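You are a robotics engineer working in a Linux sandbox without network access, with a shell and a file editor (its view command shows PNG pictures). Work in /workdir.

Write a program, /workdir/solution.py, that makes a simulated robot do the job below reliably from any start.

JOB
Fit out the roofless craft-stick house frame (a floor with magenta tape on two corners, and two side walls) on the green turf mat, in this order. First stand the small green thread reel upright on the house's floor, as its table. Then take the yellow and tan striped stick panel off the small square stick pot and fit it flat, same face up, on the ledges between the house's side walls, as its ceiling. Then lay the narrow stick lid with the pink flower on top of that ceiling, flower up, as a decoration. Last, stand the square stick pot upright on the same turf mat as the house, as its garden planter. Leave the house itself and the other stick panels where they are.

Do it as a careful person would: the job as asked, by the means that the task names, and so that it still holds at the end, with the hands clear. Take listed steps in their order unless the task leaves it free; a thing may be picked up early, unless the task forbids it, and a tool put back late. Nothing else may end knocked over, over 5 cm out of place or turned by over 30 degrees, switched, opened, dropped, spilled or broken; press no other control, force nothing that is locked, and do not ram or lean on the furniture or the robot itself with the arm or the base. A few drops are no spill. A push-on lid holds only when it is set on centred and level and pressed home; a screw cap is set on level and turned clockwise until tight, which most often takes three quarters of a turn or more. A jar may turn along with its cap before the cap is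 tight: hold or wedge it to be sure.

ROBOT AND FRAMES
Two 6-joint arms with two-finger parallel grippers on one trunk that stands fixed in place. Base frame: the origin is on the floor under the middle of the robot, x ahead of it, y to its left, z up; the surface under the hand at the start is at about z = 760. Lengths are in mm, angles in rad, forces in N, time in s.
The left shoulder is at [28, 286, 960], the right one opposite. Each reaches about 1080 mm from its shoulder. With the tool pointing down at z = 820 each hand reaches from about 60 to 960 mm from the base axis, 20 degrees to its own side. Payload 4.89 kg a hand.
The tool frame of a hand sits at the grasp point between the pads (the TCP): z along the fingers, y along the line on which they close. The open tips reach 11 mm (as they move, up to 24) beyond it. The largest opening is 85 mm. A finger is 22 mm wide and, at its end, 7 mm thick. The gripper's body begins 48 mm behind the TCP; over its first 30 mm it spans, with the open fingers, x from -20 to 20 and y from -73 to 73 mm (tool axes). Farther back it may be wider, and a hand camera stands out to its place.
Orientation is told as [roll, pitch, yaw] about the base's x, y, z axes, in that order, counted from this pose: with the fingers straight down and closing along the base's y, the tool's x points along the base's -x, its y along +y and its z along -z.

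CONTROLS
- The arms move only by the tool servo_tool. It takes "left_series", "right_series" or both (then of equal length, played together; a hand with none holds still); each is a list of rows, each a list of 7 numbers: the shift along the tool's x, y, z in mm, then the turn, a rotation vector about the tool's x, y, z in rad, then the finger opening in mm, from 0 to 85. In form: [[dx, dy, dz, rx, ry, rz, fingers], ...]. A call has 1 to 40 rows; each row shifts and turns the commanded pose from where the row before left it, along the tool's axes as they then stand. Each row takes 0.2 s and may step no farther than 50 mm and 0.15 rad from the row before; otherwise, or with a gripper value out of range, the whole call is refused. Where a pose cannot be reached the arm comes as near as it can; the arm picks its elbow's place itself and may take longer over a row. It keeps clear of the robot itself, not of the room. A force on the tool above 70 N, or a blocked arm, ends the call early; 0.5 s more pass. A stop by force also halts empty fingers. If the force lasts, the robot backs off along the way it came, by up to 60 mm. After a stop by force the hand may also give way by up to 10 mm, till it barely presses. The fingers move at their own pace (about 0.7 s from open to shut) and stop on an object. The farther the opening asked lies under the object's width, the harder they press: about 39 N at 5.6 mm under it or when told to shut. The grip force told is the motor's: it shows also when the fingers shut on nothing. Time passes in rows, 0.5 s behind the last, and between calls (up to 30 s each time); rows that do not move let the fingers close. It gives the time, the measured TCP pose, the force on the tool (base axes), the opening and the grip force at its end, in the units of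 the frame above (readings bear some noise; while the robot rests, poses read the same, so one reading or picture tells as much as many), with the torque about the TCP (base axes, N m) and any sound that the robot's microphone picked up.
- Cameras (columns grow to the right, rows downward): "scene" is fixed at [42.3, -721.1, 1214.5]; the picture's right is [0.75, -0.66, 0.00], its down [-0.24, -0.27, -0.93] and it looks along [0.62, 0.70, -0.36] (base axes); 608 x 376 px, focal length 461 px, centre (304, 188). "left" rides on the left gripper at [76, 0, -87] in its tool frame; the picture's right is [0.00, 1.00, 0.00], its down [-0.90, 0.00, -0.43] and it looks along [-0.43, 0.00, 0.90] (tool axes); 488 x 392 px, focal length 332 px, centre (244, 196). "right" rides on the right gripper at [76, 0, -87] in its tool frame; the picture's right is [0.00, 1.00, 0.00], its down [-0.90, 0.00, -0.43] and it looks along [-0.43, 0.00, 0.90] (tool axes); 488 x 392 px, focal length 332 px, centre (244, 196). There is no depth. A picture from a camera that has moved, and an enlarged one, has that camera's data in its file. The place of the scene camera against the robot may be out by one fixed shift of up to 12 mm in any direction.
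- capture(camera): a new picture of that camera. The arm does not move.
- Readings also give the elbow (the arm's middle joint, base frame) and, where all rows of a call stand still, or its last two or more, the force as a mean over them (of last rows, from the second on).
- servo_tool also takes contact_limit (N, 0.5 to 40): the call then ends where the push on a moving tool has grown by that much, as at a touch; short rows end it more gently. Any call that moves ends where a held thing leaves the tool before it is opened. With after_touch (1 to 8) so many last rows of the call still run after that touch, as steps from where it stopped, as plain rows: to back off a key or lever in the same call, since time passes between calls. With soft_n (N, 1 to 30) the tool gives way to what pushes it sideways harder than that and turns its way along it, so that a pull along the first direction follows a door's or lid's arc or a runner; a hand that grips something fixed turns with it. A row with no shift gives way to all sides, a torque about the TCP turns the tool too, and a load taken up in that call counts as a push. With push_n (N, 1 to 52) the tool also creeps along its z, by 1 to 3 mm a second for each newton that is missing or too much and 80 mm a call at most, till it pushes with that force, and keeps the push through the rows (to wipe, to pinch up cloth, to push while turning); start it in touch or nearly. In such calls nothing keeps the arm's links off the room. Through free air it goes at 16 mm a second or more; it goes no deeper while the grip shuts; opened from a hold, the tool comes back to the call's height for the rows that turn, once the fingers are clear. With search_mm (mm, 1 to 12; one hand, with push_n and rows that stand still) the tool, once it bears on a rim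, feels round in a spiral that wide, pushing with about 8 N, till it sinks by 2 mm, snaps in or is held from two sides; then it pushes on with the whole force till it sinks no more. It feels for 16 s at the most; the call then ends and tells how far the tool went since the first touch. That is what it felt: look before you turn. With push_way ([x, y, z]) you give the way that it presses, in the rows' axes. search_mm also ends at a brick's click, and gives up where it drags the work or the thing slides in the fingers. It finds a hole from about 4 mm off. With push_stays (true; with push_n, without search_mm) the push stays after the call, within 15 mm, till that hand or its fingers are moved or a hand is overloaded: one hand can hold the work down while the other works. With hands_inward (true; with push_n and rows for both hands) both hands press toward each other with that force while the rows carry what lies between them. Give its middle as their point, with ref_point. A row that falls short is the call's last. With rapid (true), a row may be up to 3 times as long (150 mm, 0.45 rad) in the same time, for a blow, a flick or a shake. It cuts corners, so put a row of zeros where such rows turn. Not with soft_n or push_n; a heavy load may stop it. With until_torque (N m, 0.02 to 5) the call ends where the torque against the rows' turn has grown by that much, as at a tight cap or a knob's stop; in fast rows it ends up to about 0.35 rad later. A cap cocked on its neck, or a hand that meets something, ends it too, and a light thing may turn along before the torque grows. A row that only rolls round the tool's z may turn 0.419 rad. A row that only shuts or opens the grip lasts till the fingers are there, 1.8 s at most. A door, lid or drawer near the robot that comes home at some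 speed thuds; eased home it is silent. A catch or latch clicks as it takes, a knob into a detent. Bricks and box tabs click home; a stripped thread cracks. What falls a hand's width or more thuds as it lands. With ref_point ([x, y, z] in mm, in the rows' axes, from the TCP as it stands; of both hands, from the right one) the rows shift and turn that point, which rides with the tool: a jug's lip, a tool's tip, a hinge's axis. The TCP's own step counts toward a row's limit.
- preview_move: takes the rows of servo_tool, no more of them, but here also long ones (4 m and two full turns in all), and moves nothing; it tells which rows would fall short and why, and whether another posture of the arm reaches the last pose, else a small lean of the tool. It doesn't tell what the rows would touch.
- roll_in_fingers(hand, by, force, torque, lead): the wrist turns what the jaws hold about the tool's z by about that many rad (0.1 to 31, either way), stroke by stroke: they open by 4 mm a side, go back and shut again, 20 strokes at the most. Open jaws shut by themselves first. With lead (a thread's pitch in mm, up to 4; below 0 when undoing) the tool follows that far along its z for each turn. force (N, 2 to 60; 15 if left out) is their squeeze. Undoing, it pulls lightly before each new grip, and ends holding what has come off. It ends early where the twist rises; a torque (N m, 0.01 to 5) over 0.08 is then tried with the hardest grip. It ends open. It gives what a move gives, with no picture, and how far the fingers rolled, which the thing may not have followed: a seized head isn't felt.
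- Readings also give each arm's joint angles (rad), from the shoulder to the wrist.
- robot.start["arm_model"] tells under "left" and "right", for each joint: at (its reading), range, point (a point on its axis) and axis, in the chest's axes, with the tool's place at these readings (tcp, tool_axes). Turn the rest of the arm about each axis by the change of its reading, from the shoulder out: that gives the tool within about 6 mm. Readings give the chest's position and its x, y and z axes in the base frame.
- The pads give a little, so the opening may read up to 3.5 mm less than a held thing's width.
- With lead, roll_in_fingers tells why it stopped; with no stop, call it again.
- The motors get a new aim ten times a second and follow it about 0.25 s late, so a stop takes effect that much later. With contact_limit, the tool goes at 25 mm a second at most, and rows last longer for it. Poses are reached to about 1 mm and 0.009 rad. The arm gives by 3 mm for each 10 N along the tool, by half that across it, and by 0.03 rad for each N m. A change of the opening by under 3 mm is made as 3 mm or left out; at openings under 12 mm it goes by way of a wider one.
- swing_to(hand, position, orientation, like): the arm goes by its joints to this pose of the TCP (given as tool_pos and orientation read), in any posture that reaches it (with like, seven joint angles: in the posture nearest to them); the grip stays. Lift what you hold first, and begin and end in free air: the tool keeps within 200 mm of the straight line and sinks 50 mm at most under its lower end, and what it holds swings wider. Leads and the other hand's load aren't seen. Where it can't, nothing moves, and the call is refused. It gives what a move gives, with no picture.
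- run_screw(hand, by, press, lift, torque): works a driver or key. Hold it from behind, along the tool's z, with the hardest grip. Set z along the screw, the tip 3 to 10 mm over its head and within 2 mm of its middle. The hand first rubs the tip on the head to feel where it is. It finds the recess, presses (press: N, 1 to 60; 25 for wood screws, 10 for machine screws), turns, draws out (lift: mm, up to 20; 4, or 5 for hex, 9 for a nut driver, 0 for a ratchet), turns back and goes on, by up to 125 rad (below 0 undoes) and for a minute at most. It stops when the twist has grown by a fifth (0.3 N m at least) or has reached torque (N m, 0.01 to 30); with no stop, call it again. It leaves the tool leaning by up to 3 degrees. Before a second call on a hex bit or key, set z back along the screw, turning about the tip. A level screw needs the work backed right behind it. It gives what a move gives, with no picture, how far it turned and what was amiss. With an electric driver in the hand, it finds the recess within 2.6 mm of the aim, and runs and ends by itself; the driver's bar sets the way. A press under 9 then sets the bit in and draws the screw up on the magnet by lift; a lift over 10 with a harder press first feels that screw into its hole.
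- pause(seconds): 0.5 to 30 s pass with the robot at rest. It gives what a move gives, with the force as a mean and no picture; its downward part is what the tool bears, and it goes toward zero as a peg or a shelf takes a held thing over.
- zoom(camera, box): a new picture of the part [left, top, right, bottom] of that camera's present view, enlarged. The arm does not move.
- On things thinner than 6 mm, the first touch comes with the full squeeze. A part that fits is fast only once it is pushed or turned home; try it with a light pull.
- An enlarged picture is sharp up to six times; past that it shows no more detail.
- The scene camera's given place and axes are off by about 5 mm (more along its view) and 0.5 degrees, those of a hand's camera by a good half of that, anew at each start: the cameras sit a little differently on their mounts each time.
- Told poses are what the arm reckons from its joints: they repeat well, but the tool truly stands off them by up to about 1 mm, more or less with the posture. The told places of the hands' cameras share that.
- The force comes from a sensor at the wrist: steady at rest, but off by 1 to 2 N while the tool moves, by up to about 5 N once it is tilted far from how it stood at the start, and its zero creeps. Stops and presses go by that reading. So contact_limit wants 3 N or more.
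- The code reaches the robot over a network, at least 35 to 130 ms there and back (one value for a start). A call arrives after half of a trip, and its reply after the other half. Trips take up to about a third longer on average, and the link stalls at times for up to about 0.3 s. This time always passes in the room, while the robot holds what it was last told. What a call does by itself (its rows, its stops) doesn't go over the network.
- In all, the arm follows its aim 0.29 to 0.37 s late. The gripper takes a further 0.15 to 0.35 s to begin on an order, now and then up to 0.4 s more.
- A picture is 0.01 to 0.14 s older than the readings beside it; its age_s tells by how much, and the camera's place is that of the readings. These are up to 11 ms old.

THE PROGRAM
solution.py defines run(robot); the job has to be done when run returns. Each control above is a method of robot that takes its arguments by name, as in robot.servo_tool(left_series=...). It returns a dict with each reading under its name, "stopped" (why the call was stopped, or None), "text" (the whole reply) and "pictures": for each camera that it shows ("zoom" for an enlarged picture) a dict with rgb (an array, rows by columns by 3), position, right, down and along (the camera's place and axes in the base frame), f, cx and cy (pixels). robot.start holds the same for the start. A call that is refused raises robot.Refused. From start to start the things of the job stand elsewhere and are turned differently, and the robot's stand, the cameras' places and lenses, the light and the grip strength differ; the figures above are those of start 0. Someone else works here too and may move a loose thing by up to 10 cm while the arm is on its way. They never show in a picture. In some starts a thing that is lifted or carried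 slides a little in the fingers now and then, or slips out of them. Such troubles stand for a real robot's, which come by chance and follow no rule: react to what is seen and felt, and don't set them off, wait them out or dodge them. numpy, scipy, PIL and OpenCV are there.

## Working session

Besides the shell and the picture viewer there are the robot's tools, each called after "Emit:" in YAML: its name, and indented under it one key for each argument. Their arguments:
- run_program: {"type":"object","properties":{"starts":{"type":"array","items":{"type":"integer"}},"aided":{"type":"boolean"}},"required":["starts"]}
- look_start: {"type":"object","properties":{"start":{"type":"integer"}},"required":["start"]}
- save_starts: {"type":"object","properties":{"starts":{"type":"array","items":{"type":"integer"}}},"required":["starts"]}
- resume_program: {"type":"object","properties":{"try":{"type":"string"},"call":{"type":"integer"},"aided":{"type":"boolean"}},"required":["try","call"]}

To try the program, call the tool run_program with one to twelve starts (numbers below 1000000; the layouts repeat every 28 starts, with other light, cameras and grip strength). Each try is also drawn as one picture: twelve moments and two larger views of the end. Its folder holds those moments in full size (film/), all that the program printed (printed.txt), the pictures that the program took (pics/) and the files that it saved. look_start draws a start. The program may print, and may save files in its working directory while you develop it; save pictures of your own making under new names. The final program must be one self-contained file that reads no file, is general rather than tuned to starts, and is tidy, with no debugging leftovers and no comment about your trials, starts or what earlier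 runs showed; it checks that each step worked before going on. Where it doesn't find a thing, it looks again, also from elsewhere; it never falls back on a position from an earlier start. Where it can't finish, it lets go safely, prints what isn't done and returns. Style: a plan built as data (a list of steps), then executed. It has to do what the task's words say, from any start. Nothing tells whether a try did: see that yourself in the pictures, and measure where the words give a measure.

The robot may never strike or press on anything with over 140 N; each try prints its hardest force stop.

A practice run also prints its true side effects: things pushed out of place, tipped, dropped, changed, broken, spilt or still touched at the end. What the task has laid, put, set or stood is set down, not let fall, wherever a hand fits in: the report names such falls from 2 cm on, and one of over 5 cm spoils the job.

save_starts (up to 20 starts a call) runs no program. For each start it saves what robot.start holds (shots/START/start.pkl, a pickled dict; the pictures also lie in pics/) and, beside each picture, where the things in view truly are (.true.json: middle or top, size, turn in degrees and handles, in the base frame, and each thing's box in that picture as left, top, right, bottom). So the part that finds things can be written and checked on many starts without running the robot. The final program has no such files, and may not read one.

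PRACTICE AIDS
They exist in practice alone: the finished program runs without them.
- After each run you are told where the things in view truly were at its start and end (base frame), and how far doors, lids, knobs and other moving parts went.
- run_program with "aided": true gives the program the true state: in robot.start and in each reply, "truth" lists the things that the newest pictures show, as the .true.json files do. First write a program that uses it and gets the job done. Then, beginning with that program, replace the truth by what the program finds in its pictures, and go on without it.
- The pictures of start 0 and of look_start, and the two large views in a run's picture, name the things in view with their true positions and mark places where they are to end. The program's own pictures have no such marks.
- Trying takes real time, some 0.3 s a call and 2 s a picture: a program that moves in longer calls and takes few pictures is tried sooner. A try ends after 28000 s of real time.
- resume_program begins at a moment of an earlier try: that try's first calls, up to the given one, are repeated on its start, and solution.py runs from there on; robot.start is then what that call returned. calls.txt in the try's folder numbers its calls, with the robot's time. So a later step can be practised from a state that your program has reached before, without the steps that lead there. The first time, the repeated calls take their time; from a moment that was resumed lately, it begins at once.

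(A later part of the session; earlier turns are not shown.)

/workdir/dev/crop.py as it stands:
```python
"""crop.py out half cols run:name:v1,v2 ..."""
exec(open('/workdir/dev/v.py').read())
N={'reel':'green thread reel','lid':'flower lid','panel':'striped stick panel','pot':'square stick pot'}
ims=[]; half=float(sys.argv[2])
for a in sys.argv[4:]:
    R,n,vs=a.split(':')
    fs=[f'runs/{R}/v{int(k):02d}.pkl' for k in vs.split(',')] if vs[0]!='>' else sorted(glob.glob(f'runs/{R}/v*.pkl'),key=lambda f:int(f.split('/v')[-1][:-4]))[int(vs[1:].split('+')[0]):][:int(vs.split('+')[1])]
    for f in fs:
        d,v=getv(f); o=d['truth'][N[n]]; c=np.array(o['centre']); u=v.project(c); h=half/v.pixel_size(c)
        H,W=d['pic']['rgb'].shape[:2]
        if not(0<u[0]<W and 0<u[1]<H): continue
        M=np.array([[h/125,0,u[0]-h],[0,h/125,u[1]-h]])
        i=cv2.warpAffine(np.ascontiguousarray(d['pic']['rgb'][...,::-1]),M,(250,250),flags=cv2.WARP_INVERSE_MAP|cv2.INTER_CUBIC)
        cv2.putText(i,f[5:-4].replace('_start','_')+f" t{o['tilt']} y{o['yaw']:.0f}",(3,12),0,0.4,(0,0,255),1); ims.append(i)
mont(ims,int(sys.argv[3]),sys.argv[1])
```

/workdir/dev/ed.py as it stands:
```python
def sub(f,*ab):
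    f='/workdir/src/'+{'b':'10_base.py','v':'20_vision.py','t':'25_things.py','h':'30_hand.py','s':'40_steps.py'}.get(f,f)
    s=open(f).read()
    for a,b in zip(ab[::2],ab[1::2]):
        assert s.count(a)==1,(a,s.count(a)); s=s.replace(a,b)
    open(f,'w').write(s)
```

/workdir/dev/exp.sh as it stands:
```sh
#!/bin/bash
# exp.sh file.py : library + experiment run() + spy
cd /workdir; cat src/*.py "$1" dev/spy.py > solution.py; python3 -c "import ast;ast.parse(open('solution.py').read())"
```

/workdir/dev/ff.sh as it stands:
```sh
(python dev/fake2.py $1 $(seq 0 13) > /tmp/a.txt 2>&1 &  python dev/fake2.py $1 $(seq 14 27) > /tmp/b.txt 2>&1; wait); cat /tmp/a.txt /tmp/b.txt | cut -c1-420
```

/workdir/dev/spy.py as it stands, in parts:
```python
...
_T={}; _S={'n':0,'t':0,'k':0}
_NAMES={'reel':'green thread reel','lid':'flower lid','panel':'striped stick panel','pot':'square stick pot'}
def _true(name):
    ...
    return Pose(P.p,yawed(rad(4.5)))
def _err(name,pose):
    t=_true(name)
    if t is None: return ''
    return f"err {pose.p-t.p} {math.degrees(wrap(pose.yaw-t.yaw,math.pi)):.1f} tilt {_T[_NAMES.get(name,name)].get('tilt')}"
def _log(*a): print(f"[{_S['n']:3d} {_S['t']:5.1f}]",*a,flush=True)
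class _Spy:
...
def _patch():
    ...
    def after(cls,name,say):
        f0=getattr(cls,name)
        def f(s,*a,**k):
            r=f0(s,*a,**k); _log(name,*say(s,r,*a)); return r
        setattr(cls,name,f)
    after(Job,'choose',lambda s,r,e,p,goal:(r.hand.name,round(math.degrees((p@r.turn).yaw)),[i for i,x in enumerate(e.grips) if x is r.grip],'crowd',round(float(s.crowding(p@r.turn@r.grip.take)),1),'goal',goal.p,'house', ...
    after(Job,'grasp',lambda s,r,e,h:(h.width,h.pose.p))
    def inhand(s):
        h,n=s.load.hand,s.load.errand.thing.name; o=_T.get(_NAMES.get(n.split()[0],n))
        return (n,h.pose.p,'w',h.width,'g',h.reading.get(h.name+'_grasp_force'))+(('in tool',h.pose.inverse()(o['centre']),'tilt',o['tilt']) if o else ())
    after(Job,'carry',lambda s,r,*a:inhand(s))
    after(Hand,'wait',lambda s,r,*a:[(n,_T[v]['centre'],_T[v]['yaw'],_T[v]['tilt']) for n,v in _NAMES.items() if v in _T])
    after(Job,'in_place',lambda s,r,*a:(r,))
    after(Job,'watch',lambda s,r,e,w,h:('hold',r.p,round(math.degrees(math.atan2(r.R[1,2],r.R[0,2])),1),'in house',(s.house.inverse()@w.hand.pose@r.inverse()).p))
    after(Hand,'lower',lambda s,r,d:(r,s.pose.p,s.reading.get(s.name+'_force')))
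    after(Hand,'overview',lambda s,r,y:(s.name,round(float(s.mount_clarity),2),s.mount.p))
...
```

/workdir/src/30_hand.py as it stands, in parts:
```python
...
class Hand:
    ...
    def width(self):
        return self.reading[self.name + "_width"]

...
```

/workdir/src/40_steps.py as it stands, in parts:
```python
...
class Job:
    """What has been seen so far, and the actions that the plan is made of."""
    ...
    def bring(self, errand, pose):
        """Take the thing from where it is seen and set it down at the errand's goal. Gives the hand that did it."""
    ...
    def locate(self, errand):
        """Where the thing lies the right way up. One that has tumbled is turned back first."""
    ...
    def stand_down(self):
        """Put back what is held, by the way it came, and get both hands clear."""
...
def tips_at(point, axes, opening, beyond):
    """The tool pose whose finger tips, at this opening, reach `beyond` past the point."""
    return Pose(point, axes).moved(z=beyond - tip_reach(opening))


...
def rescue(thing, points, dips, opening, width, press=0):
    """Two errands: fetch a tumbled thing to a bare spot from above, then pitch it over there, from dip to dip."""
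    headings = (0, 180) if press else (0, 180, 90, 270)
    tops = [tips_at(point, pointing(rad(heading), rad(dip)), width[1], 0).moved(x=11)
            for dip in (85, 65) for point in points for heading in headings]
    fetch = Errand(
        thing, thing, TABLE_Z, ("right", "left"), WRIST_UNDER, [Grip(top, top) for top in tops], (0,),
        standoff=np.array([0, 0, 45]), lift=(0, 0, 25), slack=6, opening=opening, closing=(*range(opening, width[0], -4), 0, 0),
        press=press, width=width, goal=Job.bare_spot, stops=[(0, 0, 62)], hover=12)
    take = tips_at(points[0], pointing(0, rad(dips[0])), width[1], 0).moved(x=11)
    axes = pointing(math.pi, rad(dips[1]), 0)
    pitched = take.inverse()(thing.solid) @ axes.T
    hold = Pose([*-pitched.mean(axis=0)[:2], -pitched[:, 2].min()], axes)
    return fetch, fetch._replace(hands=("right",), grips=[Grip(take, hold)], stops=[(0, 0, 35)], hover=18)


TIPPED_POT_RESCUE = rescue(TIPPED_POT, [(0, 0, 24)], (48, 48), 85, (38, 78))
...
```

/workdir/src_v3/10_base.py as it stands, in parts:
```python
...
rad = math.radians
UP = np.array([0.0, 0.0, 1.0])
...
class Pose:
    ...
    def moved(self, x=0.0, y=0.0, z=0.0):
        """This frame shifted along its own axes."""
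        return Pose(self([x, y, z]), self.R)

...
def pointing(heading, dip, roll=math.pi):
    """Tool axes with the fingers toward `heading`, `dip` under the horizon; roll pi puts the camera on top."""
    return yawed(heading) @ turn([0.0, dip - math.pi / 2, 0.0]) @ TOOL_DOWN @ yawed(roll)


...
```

```bash
cd /workdir && cat > /tmp/e.py <<'E'
exec(open('/workdir/dev/ed.py').read())
sub('s','''    tops = [tips_at(point, pointing(rad(heading), rad(dip)), width[1], 0).moved(x=11)
            for dip in (85, 65) for point in points for heading in headings]
''','''    tops = [tips_at(point, pointing(rad(heading), dip), width[1], 0) + 11 * math.cos(dip) * UP
            for dip in np.radians([85, 65]) for point in points for heading in headings]
''')
E
python /tmp/e.py; bash dev/ff.sh 100 | cut -c1-260;  bash dev/ff.sh 101 | cut -c1-260
```

```text
0 1569 <treel [-324 -27 -97]> <ulid [-408 -149 -97]> <tpot [-247 127 -97]>  | pot/lid -5 [502.   2. 783.]
1 1573 <treel [-231  16 -97]> <ulid [-100  45 -20]> <tpot [-285  96 -97]>  | gabL/lid -3 [789.  79. 929.] | wallL/lid -3 [789.  79. 862.] | mat/lid -0 [789.  79. 862.]
5 1637 <treel [-200  19 -97]> <ulid [-308 -124 -97]> <tpot [-235  75 -97]>  | cap/lid -2 [638. -79. 783.]
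10 1851 <treel [-108  89 -20]> <ulid [-264 -30 -97]> <upot [-128 -18 -20]> ["stand the reel on the house's floor: the left arm has no straight way to its next pose"]
15 1714 <treel [-234  55 -97]> <ulid [-196 -97 -97]> <tpot [-229  93 -97]> ["stand the reel on the house's floor: the left arm has no straight way to its next pose"] | mat/lid -23 [658. -79. 789.]
17 1535 <treel [-403 -86 -97]> <ulid [-269 -114 -97]> <tpot [-216 140 -97]>  | cap/lid -6 [689. -15. 784.]
18 1711 <treel [-277 -40 -97]> <ulid [-110  78 -20]> <upot [-299  95 -97]>  | mat/lid -0 [778.  53. 862.]
24 1687 <treel [-177  16 -97]> <ulid [-535 -249 -97]> <upot [-203  31 -97]>  | mat/reel -9 [710. -16. 835.]
25 1527 <treel [-338  71 -97]> <ulid [-124 -17 -20]> <tpot [-222  40 -97]>  | mat/lid -1 [706.  88. 860.]
2 1736 <treel [-363 157 -97]> <ulid [-280 -296 -97]> <upot [-265 142 -97]>  | panel/reel -1 [563. 160. 810.]
3 1574 <treel [-284  -0 -97]> <ulid [-205 -39 -97]> <tpot [-240  70 -97]>  | mat/lid -12 [696. -14. 802.]
5 1602 <treel [-218 -22 -97]> <ulid [-124 -40 -20]> swing right [ 640. -260. 1019.]->[ 834.  -49. 1001.] <tpot [-206  -2 -97]>  | mat/lid -0 [834. -49. 862.]
7 1575 <treel [-409 -98 -97]> <ulid [-116  74 -20]> <tpot [-223  69 -97]>  | mat/lid -1 [775. 135. 860.]
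10 1732 <treel [-268 -12 -97]> <ulid [-104  66 -20]> <upot [-207  81 -97]>  | mat/lid -0 [833.  99. 862.]
11 1728 <treel [-325 -13 -97]> <ulid [-181 -12 -97]> <upot [-125  11 -20]>  | mat/lid -30 [764. -20. 787.]
15 1566 <treel [-306  51 -97]> <ulid [-121 -22 -20]> <upot [-287 138 -97]>  | mat/lid -1 [704.  29. 860.]
21 1613 <treel [-282  89 -97]> <ulid [-404 -72 -97]> <tpot [-186  68 -97]>  | panel/reel -1 [601.  96. 821.]
22 1630 <treel [-378 135 -97]> <ulid [-125  3 -20]> <upot [-238  65 -97]>  | mat/lid -0 [790.  24. 862.]
24 1624 <treel [-209  73 -97]> <ulid [-122 -32 -20]> <tpot [-121  5 -20]>  | mat/lid -0 [772. -54. 862.]
```

```bash
cd /workdir && cat > dev/x7.py <<'E'

# spoil each thing on purpose before its errand
_d0=Job.deliver; _done=set()
def _deliver(job,e):
    n=e.thing.name
    if e.rescues and n not in _done:
        _done.add(n); t=e.thing._replace(name='up '+n)
        steps={'reel':lambda:rescue(t,[(0,0,3)],(48,52),55,(17,35)),'lid':lambda:rescue(t,[(-36,0,5)],(22,27),52,(25,48),4),
               'pot':lambda:rescue(t,[(0,0,12)],(48,48),85,(51,78))+(TIPPED_POT_RESCUE[1:] if job.house.p[0]<900 else ())}[n]()
        pose=job.locate(e)
        for s in steps:
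            job.bring(s,pose); pose=job.goals[s.thing.name]
        job.stand_down(); _log('SPOILT',_T[_NAMES[n]])
    _d0(job,e)
PLAN=[(x[0],_deliver,*x[2:]) if x[1] is _d0 else x for x in PLAN]
E
cat > /tmp/e.py <<'E'
exec(open('/workdir/dev/ed.py').read())
sub('../dev/spy.py',"def _err(name,pose):\n    t=_true(name)","def _err(name,pose):\n    if name.split()[-1] in _NAMES and ' ' in name:\n        o=_T.get(_NAMES[name.split()[-1]]); return o and f\"true {o['centre']} {o['yaw']} tilt {o['tilt']}\"\n    t=_true(name)",
"o=_T.get(_NAMES.get(n.split()[0],n))","o=_T.get(_NAMES.get(n.split()[-1],n))",
"    after(Job,'in_place'","    after(Job,'search',lambda s,r,*a:(r[0].name,r[1].p,round(math.degrees(r[1].yaw)),_err(r[0].name,r[1])))\n    after(Job,'in_place'")
E
python /tmp/e.py; dev/exp.sh dev/x7.py
```

```text
(no output)
```

Emit:
run_program:
  starts: [2,3,4,5]
  aided: true

```text
start 2: the program ran to its end; ended at 765 s after 444 calls; force stops 0; side effects: reel green tipped; picture: runs/033_start2/film.png
truly, at the start (base frame, mm): green thread reel middle [534.0, 214.0, 770.0], turned -7.0 degrees; house frame floor top [945.0, 38.0, 857.0], turned -86.0 degrees; striped stick panel middle [652.0, 180.0, 807.0], turned -90.0 degrees; house frame ledges top [945.0, 38.0, 928.0], turned -86.0 degrees; flower lid middle [629.0, -315.0, 773.0], turned -160.0 degrees; top of the striped panel top [652.0, 180.0, 809.0], turned -90.0 degrees; square stick pot middle [651.0, 180.0, 783.0], turned -90.0 degrees; green turf mat middle [928.0, 13.0, 833.0], turned -90.0 degrees; roof panel middle [1022.0, -191.0, 895.0], turned -109.0 degrees; maroon bottle cap middle [650.0, -80.0, 766.0], turned -90.0 degrees; pen stand with a star middle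 [809.0, 342.0, 802.0], turned -114.0 degrees; braided stick pot middle [904.0, 393.0, 887.0], turned -90.0 degrees; white tape liner middle [835.0, -293.0, 832.0], its own corners [[841.0, -269.0, 831.0], [799.0, -342.0, 829.0], [818.0, -327.0, 831.0], [877.0, -255.0, 837.0]], 100% lying open
truly, at the end (base frame, mm): green thread reel middle [922.0, 37.0, 867.0], turned 163.0 degrees; house frame floor top [945.0, 38.0, 857.0], turned -86.0 degrees; striped stick panel middle [945.0, 38.0, 930.0], turned -85.0 degrees; house frame ledges top [945.0, 38.0, 928.0], turned -86.0 degrees; flower lid middle [945.0, 35.0, 945.0], turned 10.0 degrees; top of the striped panel top [945.0, 38.0, 932.0], turned -85.0 degrees; square stick pot middle [840.0, 130.0, 860.0], turned -175.0 degrees; green turf mat middle [928.0, 13.0, 833.0], turned -90.0 degrees; roof panel middle [1022.0, -191.0, 895.0], turned -109.0 degrees; purple tape piece middle [569.0, -651.0, 764.0], turned -95.0 degrees; purple tape piece middle [571.0, -677.0, 764.0], turned -86.0 degrees; purple tape piece middle [568.0, -703.0, 764.0], turned -92.0 degrees; tape board middle [600.0, -690.0, 761.0], turned -90.0 degrees; purple tape piece middle [570.0, -729.0, 764.0], turned -83.0 degrees; wood chip middle [710.0, -620.0, 761.0], turned -70.0 degrees; wood chip middle [465.0, -775.0, 761.0], turned -30.0 degrees
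truly, parts that move: bead box lid turns from 0 (shut) to 150 (open) degrees: -0 at the start, -0 to -0 on the way, -0 at the end
Could not lay the lid on the ceiling: the up lid has slipped in the fingers
All four things are in their places.

start 3: the program ran to its end; ended at 782 s after 461 calls; force stops 0; side effects: reel green tipped; picture: runs/033_start3/film.png
truly, at the start (base frame, mm): green thread reel middle [630.0, -132.0, 770.0], turned 153.0 degrees; house frame floor top [895.0, 38.0, 857.0], turned -86.0 degrees; striped stick panel middle [602.0, 180.0, 807.0], turned -90.0 degrees; house frame ledges top [895.0, 38.0, 928.0], turned -86.0 degrees; flower lid middle [446.0, -347.0, 773.0], turned -130.0 degrees; top of the striped panel top [602.0, 180.0, 809.0], turned -90.0 degrees; square stick pot middle [601.0, 180.0, 783.0], turned -90.0 degrees; green turf mat middle [878.0, 13.0, 833.0], turned -90.0 degrees; roof panel middle [972.0, -191.0, 895.0], turned -109.0 degrees; white tape liner middle [785.0, -293.0, 832.0], its own corners [[791.0, -269.0, 831.0], [749.0, -342.0, 829.0], [768.0, -327.0, 831.0], [827.0, -255.0, 837.0]], 100% lying open; white tape liner middle [821.0, -259.0, 834.0], its own corners [[791.0, -222.0, 834.0], [841.0, -301.0, 830.0], [851.0, -296.0, 833.0], [815.0, -234.0, 839.0]], 100% lying open; white tape liner middle [837.0, -218.0, 838.0], its own corners [[837.0, -184.0, 837.0], [820.0, -246.0, 836.0], [842.0, -229.0, 838.0], [843.0, -182.0, 838.0]], 100% lying open; craft stick middle [845.0, -241.0, 831.0], turned -40.0 degrees; white tape liner middle [838.0, -294.0, 831.0], its own corners [[834.0, -286.0, 831.0], [816.0, -312.0, 831.0], [865.0, -292.0, 832.0], [866.0, -282.0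, 830.0]], 100% lying open; bead box lid middle [856.0, -331.0, 857.0], turned to -0.0 degrees (shut 0.0, open 150.0); craft stick middle [855.0, -202.0, 840.0], turned -168.0 degrees
truly, at the end (base frame, mm): green thread reel middle [872.0, 37.0, 867.0], turned 85.0 degrees; house frame floor top [895.0, 38.0, 857.0], turned -86.0 degrees; striped stick panel middle [895.0, 38.0, 930.0], turned -85.0 degrees; house frame ledges top [895.0, 38.0, 928.0], turned -86.0 degrees; flower lid middle [896.0, 35.0, 945.0], turned 11.0 degrees; top of the striped panel top [895.0, 38.0, 932.0], turned -85.0 degrees; square stick pot middle [788.0, 129.0, 860.0], turned -175.0 degrees; green turf mat middle [878.0, 13.0, 833.0], turned -90.0 degrees; roof panel middle [972.0, -191.0, 895.0], turned -109.0 degrees; purple tape piece middle [519.0, -651.0, 764.0], turned -95.0 degrees; purple tape piece middle [521.0, -677.0, 764.0], turned -86.0 degrees; tape board middle [550.0, -690.0, 761.0], turned -90.0 degrees; purple tape piece middle [518.0, -703.0, 764.0], turned -92.0 degrees; wood chip middle [660.0, -620.0, 761.0], turned -70.0 degrees; purple tape piece middle [520.0, -729.0, 764.0], turned -83.0 degrees; round jute trivet middle [762.0, -492.0, 763.0], turned -90.0 degrees
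truly, parts that move: bead box lid turns from 0 (shut) to 150 (open) degrees: -0 at the start, -0 to -0 on the way, -0 at the end
Could not lay the lid on the ceiling: the up lid has slipped in the fingers
Could not lay the lid on the ceiling: the fingers did not close on the lid as they should
Could not lay the lid on the ceiling: the lid has slipped in the fingers
All four things are in their places.

start 4: the program ran to its end; ended at 581 s after 338 calls; force stops 0; side effects: none; picture: runs/033_start4/film.png
truly, at the start (base frame, mm): green thread reel middle [446.0, 259.0, 770.0], turned 94.0 degrees; house frame floor top [845.0, 88.0, 857.0], turned -85.0 degrees; striped stick panel middle [552.0, 230.0, 807.0], turned -90.0 degrees; house frame ledges top [845.0, 88.0, 928.0], turned -85.0 degrees; flower lid middle [427.0, -227.0, 773.0], turned 162.0 degrees; top of the striped panel top [552.0, 230.0, 809.0], turned -90.0 degrees; square stick pot middle [551.0, 230.0, 783.0], turned -90.0 degrees; green turf mat middle [828.0, 63.0, 833.0], turned -90.0 degrees; roof panel middle [922.0, -141.0, 895.0], turned -109.0 degrees; pen stand with a star middle [709.0, 392.0, 802.0], turned -114.0 degrees; braided stick pot middle [803.0, 443.0, 887.0], turned -90.0 degrees; olive lattice basket middle [840.0, 395.0, 857.0], turned -122.0 degrees; skewer panel middle [847.0, 207.0, 840.0], turned -83.0 degrees; pink-lined stick pot middle [864.0, 423.0, 883.0], turned -90.0 degrees; maroon bottle cap middle [550.0, -30.0, 766.0], turned -90.0 degrees; wood chip middle [710.0, 30.0, 838.0], turned -115.0 degrees
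truly, at the end (base frame, mm): green thread reel middle [823.0, 87.0, 867.0], turned 139.0 degrees; house frame floor top [845.0, 88.0, 857.0], turned -85.0 degrees; striped stick panel middle [844.0, 88.0, 930.0], turned -85.0 degrees; house frame ledges top [845.0, 88.0, 928.0], turned -85.0 degrees; flower lid middle [847.0, 84.0, 945.0], turned 11.0 degrees; top of the striped panel top [844.0, 88.0, 932.0], turned -85.0 degrees; square stick pot middle [741.0, 171.0, 860.0], turned -175.0 degrees; green turf mat middle [828.0, 63.0, 833.0], turned -90.0 degrees; roof panel middle [922.0, -141.0, 895.0], turned -109.0 degrees; purple tape piece middle [469.0, -601.0, 764.0], turned -95.0 degrees; purple tape piece middle [471.0, -627.0, 764.0], turned -86.0 degrees; tape board middle [500.0, -640.0, 761.0], turned -90.0 degrees; wood chip middle [575.0, -605.0, 761.0], turned -140.0 degrees; purple tape piece middle [468.0, -653.0, 764.0], turned -92.0 degrees; wood chip middle [610.0, -570.0, 761.0], turned -70.0 degrees; purple tape piece middle [470.0, -679.0, 764.0], turned -83.0 degrees
truly, parts that move: bead box lid turns from 0 (shut) to 150 (open) degrees: -0 at the start, -0 to -0 on the way, -0 at the end
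Could not stand the reel on the house's floor: the up reel is no longer where it was seen
Could not lay the lid on the ceiling: the up lid has slipped in the fingers
All four things are in their places.

start 5: the program ran to its end; ended at 873 s after 528 calls; force stops 0; side effects: reel green tipped; picture: runs/033_start5/film.png
truly, at the start (base frame, mm): green thread reel middle [570.0, -88.0, 770.0], turned 56.0 degrees; house frame floor top [945.0, 38.0, 857.0], turned -86.0 degrees; striped stick panel middle [652.0, 180.0, 807.0], turned -90.0 degrees; house frame ledges top [945.0, 38.0, 928.0], turned -86.0 degrees; flower lid middle [552.0, -316.0, 773.0], turned 92.0 degrees; top of the striped panel top [652.0, 180.0, 809.0], turned -90.0 degrees; square stick pot middle [651.0, 180.0, 783.0], turned -90.0 degrees; green turf mat middle [928.0, 13.0, 833.0], turned -90.0 degrees; roof panel middle [1022.0, -191.0, 895.0], turned -109.0 degrees; maroon bottle cap middle [650.0, -80.0, 766.0], turned -90.0 degrees; white tape liner middle [835.0, -293.0, 832.0], its own corners [[841.0, -269.0, 831.0], [799.0, -342.0, 829.0], [818.0, -327.0, 831.0], [877.0, -255.0, 837.0]], 100% lying open
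truly, at the end (base frame, mm): green thread reel middle [923.0, 37.0, 867.0], turned 145.0 degrees; striped stick panel middle [945.0, 37.0, 930.0], turned -85.0 degrees; house frame ledges top [945.0, 38.0, 928.0], turned -86.0 degrees; flower lid middle [948.0, 37.0, 945.0], turned 12.0 degrees; top of the striped panel top [945.0, 37.0, 932.0], turned -85.0 degrees; square stick pot middle [840.0, 129.0, 860.0], turned -175.0 degrees; green turf mat middle [928.0, 13.0, 833.0], turned -90.0 degrees; roof panel middle [1022.0, -191.0, 895.0], turned -109.0 degrees; purple tape piece middle [569.0, -651.0, 764.0], turned -95.0 degrees; purple tape piece middle [571.0, -677.0, 764.0], turned -86.0 degrees; purple tape piece middle [568.0, -703.0, 764.0], turned -92.0 degrees; tape board middle [600.0, -690.0, 761.0], turned -90.0 degrees; purple tape piece middle [570.0, -729.0, 764.0], turned -83.0 degrees; wood chip middle [710.0, -620.0, 761.0], turned -70.0 degrees; wood chip middle [465.0, -775.0, 761.0], turned -30.0 degrees; craft stick middle [545.0, -815.0, 761.0], turned -52.0 degrees
truly, parts that move: bead box lid turns from 0 (shut) to 150 (open) degrees: -0 at the start, -0 to -0 on the way, -0 at the end
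Could not lay the lid on the ceiling: the fingers did not close on the up lid as they should
Could not stand the pot on the turf mat: the tipped pot does not stay in one place
All four things are in their places.
```

```bash
cd /workdir; for s in 2 3 4 5; do echo == $s; grep -E "SPOILT|search|Could|STOP|grasp" runs/033_start$s/log.txt | sed -E "s/'(name|size|box|handles)': [^,]*(\[[^]]*\])?,//g" | cut -c1-150 | awk '{ if ($0 ~ /grasp/) printf "g%s ", $(NF>6?4:3); else print "\n" $0 }' | grep -v '^$' | sed -E 's/SPOILT.*/SPOILT/' ; done 2>&1 | head -120
```

```text
== 2
ggrasp ggrasp 
[ 52  93.5] SPOILT
[ 68 124.3] search tipped reel [520.  -43.3 760. ] -65 true [520.0, -43.0, 776.0] -155.0 tilt 90
ggrasp ggrasp 
[118 202.5] search reel [519.4 -40.1 760. ] 0 err [-0.6 -0.1  0. ] 0.0 tilt 180
g31.7 g1.9 
[189 333.0] STOP servo_tool stopped in row 6 (right hand): the held thing left the tool; the commanded pose is now the measured one [663.8, -310.4, 78
g32.0 
Could not lay the lid on the ceiling: the up lid has slipped in the fingers
[211 373.6] search lid [ 629.2 -314.4  760. ] -164 err [-0.   0.5  0. ] -0.4 tilt 0
g40.8 
[249 435.1] search pot [650.5 182.3 760. ] 0 err [ 0.6 -0.8  0. ] 0.0 tilt 0
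g65.9 g72.0 
[287 502.4] SPOILT
[302 526.6] search tipped pot [520.4 -45.8 760. ] -60 true [524.0, -46.0, 787.0] -151.0 tilt 90
g72.3 g67.2 
[351 609.3] search upturned pot [562.4  97.6 760. ] -58 true [558.0, 97.0, 783.0] -148.0 tilt 180
g65.9 g66.4 g65.9 
[419 722.3] search pot [520.4 -59.8 760. ] -71 err [0.8 0.2 0. ] 0.7 tilt 0
g56.3 
== 3
ggrasp ggrasp 
[ 58 100.9] SPOILT
[ 74 130.7] search tipped reel [476.3 -26.3 760. ] -66 true [477.0, -26.0, 775.0] 24.0 tilt 90
ggrasp g30.8 
[124 211.5] search reel [479.7 -38.3 760. ] 0 err [-0.3 -0.3 -6. ] 0.0 tilt 170
g31.1 g2.0 
[182 313.5] STOP servo_tool stopped in row 5 (right hand): the held thing left the tool; the commanded pose is now the measured one [473.8, -325.3, 78
g37.3 
Could not lay the lid on the ceiling: the up lid has slipped in the fingers
[204 354.5] search lid [ 446.1 -345.7  760. ] -134 err [-0.4  1.1  0. ] -0.3 tilt 0
[214 366.9] STOP servo_tool stopped in row 4 (right hand): the held thing left the tool; the commanded pose is now the measured one [468.3, -324.2, 78
Could not lay the lid on the ceiling: the fingers did not close on the lid as they should
[233 398.9] search lid [ 445.9 -346.4  760. ] -134 err [-0.6  0.5  0. ] -0.6 tilt 0
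[243 416.4] STOP servo_tool stopped in row 3 (right hand): the held thing left the tool; the commanded pose is now the measured one [469.6, -323.6, 78
g43.2 
Could not lay the lid on the ceiling: the lid has slipped in the fingers
[263 449.9] search lid [ 446.5 -346.5  760. ] -134 err [0.  1.4 0. ] -0.1 tilt 0
g40.9 
[301 511.5] search pot [600.3 183.2 760. ] 0 err [0.4 0.1 0. ] 0.0 tilt 0
g66.1 g72.0 g66.8 
[356 611.4] SPOILT
[371 633.7] search upturned pot [484.3 -24.6 760. ] -56 true [480.0, -26.0, 783.0] -147.0 tilt 180
g66.1 g66.4 g66.1 
[437 745.5] search pot [579.4  99.  760. ] -72 err [-0.2 -0.   0. ] -0.1 tilt 0
g56.3 
== 4
ggrasp 
Could not stand the reel on the house's floor: the up reel is no longer where it was seen
[ 60 108.2] search reel [383.8 -84.  760. ] 0 err [0.8 0.  0. ] 0.0 tilt 0
ggrasp ggrasp 
[119 212.8] STOP servo_tool stopped in row 4 (right hand): the held thing left the tool; the commanded pose is now the measured one [457.7, -244.6, 78
g44.8 
Could not lay the lid on the ceiling: the up lid has slipped in the fingers
[140 252.8] search lid [ 428.8 -228.3  760. ] 157 err [ 1.6 -0.3  0. ] -0.8 tilt 0
g40.7 
[178 316.7] search pot [551.4 233.5 760. ] 0 err [1.5 0.4 0. ] 0.3 tilt 0
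g66.2 g72.2 g67.0 
[233 412.4] SPOILT
[248 439.1] search upturned pot [464.5 -65.3 760. ] -56 true [459.0, -67.0, 783.0] -147.0 tilt 180
g66.2 g66.2 g65.9 
[314 546.4] search pot [559.7 101.6 760. ] -72 err [ 1.1 -0.4  0. ] 0.4 tilt 0
g56.2 
== 5
ggrasp ggrasp 
[ 58  98.6] SPOILT
[ 74 126.7] search tipped reel [523.9  -2.3 760. ] -65 true [524.0, -2.0, 776.0] 25.0 tilt 90
ggrasp g30.7 
[123 202.6] search reel [520.2   0.6 760. ] 0 err [ 1.2 -0.4  0. ] 0.0 tilt 180
g31.2 g2.1 
[184 320.5] STOP servo_tool stopped in row 8 (right hand): the held thing left the tool; the commanded pose is now the measured one [546.0, -354.0, 79
Could not lay the lid on the ceiling: the fingers did not close on the up lid as they should
[204 357.9] search lid [ 571.8 -317.8  760. ] 77 err [ 0.8 -0.   0. ] -1.3 tilt 0
g40.8 
[242 426.4] search pot [650.9 183.7 760. ] 0 err [1.  0.6 0. ] 0.3 tilt 0
g66.0 g72.0 
[280 496.6] SPOILT
[295 522.8] search tipped pot [520.8 -45.5 760. ] -61 true [522.0, -47.0, 787.0] -152.0 tilt 90
Could not stand the pot on the turf mat: the tipped pot does not stay in one place
[358 605.0] search tipped pot [520.7 -45.2 760. ] -61 true [522.0, -47.0, 787.0] -152.0 tilt 90
g72.3 g66.8 
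[435 715.1] search upturned pot [604.7  95.9 760. ] -55 true [599.0, 94.0, 783.0] -146.0 tilt 180
g66.0 g66.0 g66.0 
[503 829.6] search pot [520.4 -40.7 760. ] -72 err [1.8 1.3 0. ] -0.3 tilt 0
g56.4 
```

```bash
cd /workdir && grep -E "^\[(20[5-9]|21[0-6]|23[4-9]|24[0-5]|26[4-9]|27[0-6]) " runs/033_start3/log.txt | grep -v " v[0-9]* lid \[0\...\] " | sed 's/the held thing.*measured one/LEFT/' | cut -c1-190; grep -n "reel" runs/033_start3/log.txt | grep -E "v[0-9]+ reel" | sed -n '1,4p;$p' | cut -c1-140;  grep -E "v[0-9]+ reel.*tilt 1[78]0" runs/033_start[235]/log.txt | cut -c1-150 | awk '{print $1,$2,$3,$4}' | tr '\n' ' '
```

```text
[208 359.3] v54 lid [0.88, 0.88] [ 446.4 -347.   760. ] -134 err [-0.1 -0.1  0. ] -0.6 tilt 0
[210 361.1] v55 lid [0.9, 0.9] [ 446.6 -347.   760. ] -133 err [ 0.2 -0.2  0. ] -0.2 tilt 0
[210 361.1] v55 lid [0.9] [ 446.6 -347.   760. ] -133 err [ 0.2 -0.2  0. ] -0.2 tilt 0
[212 363.0] v56 lid [0.88, 0.88] [ 446.6 -347.2  760. ] -133 err [ 0.1 -0.3  0. ] 0.2 tilt 0
[213 364.9] lower True [ 468.8 -324.8  783. ] [-0.4, 0.8, 1.0]
[214 366.9] STOP servo_tool stopped in row 4 (right hand): LEFT [468.3, -324.2, 784.3] [-0.6, 0.5, 0.2] 46.4 []
[237 403.8] v63 lid [0.87, 0.87] [ 446.1 -347.   760. ] -134 err [-0.4 -0.1  0. ] -0.8 tilt 0
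[239 405.6] v64 lid [0.88, 0.88] [ 446.4 -347.3  760. ] -134 err [-0.1 -0.4  0. ] -0.2 tilt 0
[241 407.5] v65 lid [0.88, 0.88] [ 446.7 -347.4  760. ] -133 err [ 0.2 -0.6  0. ] 0.2 tilt 0
[242 409.5] lower True [ 469.3 -323.8  783.1] [-1.0, 0.8, 1.2]
[243 416.4] STOP servo_tool stopped in row 3 (right hand): LEFT [469.6, -323.6, 784.7] [-0.6, 0.4, 0.6] 43.2 []
[243 416.4] grasp 43.2 [ 469.6 -323.6  784.7]
[245 419.7] wait ('reel', [872.0, 37.0, 867.0], 85.0, 180) ('lid', [444.0, -346.0, 773.0], -128.0, 0) ('panel', [895.0, 38.0, 930.0], -85.0, 0) ('pot', [601.0, 180.0, 783.0], -90.0, 0)
[267 454.9] v72 lid [0.87, 0.87] [ 446.  -347.2  760. ] -135 err [-0.4  0.7  0. ] -0.6 tilt 0
[269 456.8] v73 lid [0.88, 0.88] [ 446.8 -347.3  760. ] -134 err [0.4 0.6 0. ] 0.1 tilt 0
[271 458.7] v74 lid [0.88, 0.88] [ 446.7 -347.6  760. ] -134 err [0.2 0.3 0. ] 0.4 tilt 0
[272 460.6] lower True [ 470.8 -322.7  783.4] [-0.4, 0.8, 1.4]
[273 463.9] grasp 40.9 [ 470.7 -321.8  785.1]
[274 464.9] carry lid [ 470.  -322.8  808.7] w 40.9 g 18.6 in tool [27.2  3.1 25.6] tilt 0
[275 466.0] carry lid [ 470.7 -322.3  849. ] w 40.9 g 18.5 in tool [27.2  2.5 26. ] tilt 0
[276 470.5] carry lid [611.6  15.6 849.7] w 40.9 g 17.5 in tool [27.9  2.8 26. ] tilt 0
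5:[  8   7.2] v01 reel [0.77] [ 627.8 -131.3  760. ] 0 err [-2.2  0.7  0. ] 0.0 tilt 0
85:[120 201.5] v27 reel [0.74] [480.6 -39.1 760. ] 0 err [ 0.6 -1.1 -6. ] 0.0 tilt 170
87:[120 201.5] v28 reel [0.69] [480.2 -39.  760. ] 0 err [ 0.2 -1.  -6. ] 0.0 tilt 170
89:[120 201.5] v29 reel [0.77] [479.9 -40.3 760. ] 0 err [-0.1 -2.3 -6. ] 0.0 tilt 170
111:[146 253.6] v36 reel [1.0, 1.0] [871.1  37.  858.2] 75 err [-0.9 -0.   1.2] 74.8 tilt 180
runs/033_start2/log.txt:[114 193.8] v25 reel runs/033_start2/log.txt:[114 193.8] v26 reel runs/033_start2/log.txt:[114 193.8] v27 reel runs/033_start2/log.txt:[114 193.8] v28 reel runs/033_start2/log.txt:[118 202.5] v30 reel runs/033_start2/log.txt:[124 215.4] v31 reel runs/033_start2/log.txt:[124 215.4] v31 reel runs/033_start2/log.txt:[130 220.8] v33 reel runs/033_start2/log.txt:[130 220.8] v33 reel runs/033_start2/log.txt:[134 225.0] v34 reel runs/033_start2/log.txt:[134 225.0] v34 reel runs/033_start2/log.txt:[136 226.8] v35 reel runs/033_start2/log.txt:[136 226.8] v35 reel runs/033_start2/log.txt:[138 230.0] v36 reel runs/033_start2/log.txt:[138 230.0] v36 reel runs/033_start2/log.txt:[152 263.0] v37 reel runs/033_start3/log.txt:[120 201.5] v27 reel runs/033_start3/log.txt:[120 201.5] v28 reel runs/033_start3/log.txt:[120 201.5] v29 reel runs/033_start3/log.txt:[120 201.5] v30 reel runs/033_start3/log.txt:[124 211.5] v32 reel runs/033_start3/log.txt:[130 226.0] v33 reel runs/033_start3/log.txt:[130 226.0] v33 reel runs/033_start3/log.txt:[132 227.8] v34 reel runs/033_start3/log.txt:[132 227.8] v34 reel runs/033_start3/log.txt:[134 230.9] v35 reel runs/033_start3/log.txt:[134 230.9] v35 reel runs/033_start3/log.txt:[146 253.6] v36 reel runs/033_start5/log.txt:[120 198.9] v27 reel runs/033_start5/log.txt:[120 198.9] v28 reel runs/033_start5/log.txt:[120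 198.9] v29 reel runs/033_start5/log.txt:[120 198.9] v30 reel runs/033_start5/log.txt:[123 202.6] v32 reel runs/033_start5/log.txt:[129 216.5] v33 reel runs/033_start5/log.txt:[129 216.5] v33 reel runs/033_start5/log.txt:[131 218.3] v34 reel runs/033_start5/log.txt:[131 218.3] v34 reel runs/033_start5/log.txt:[133 221.6] v35 reel runs/033_start5/log.txt:[133 221.6] v35 reel runs/033_start5/log.txt:[147 256.0] v36 reel 
```

```bash
cd /workdir && python dev/crop.py view/a.png 26 5 033_start2:reel:7,8,9,30,35,36,37 033_start3:reel:7,9,32,35,36 033_start5:reel:7,9,32,35,36 028_start7:reel:26,28,30
```

```text
(no output)
```

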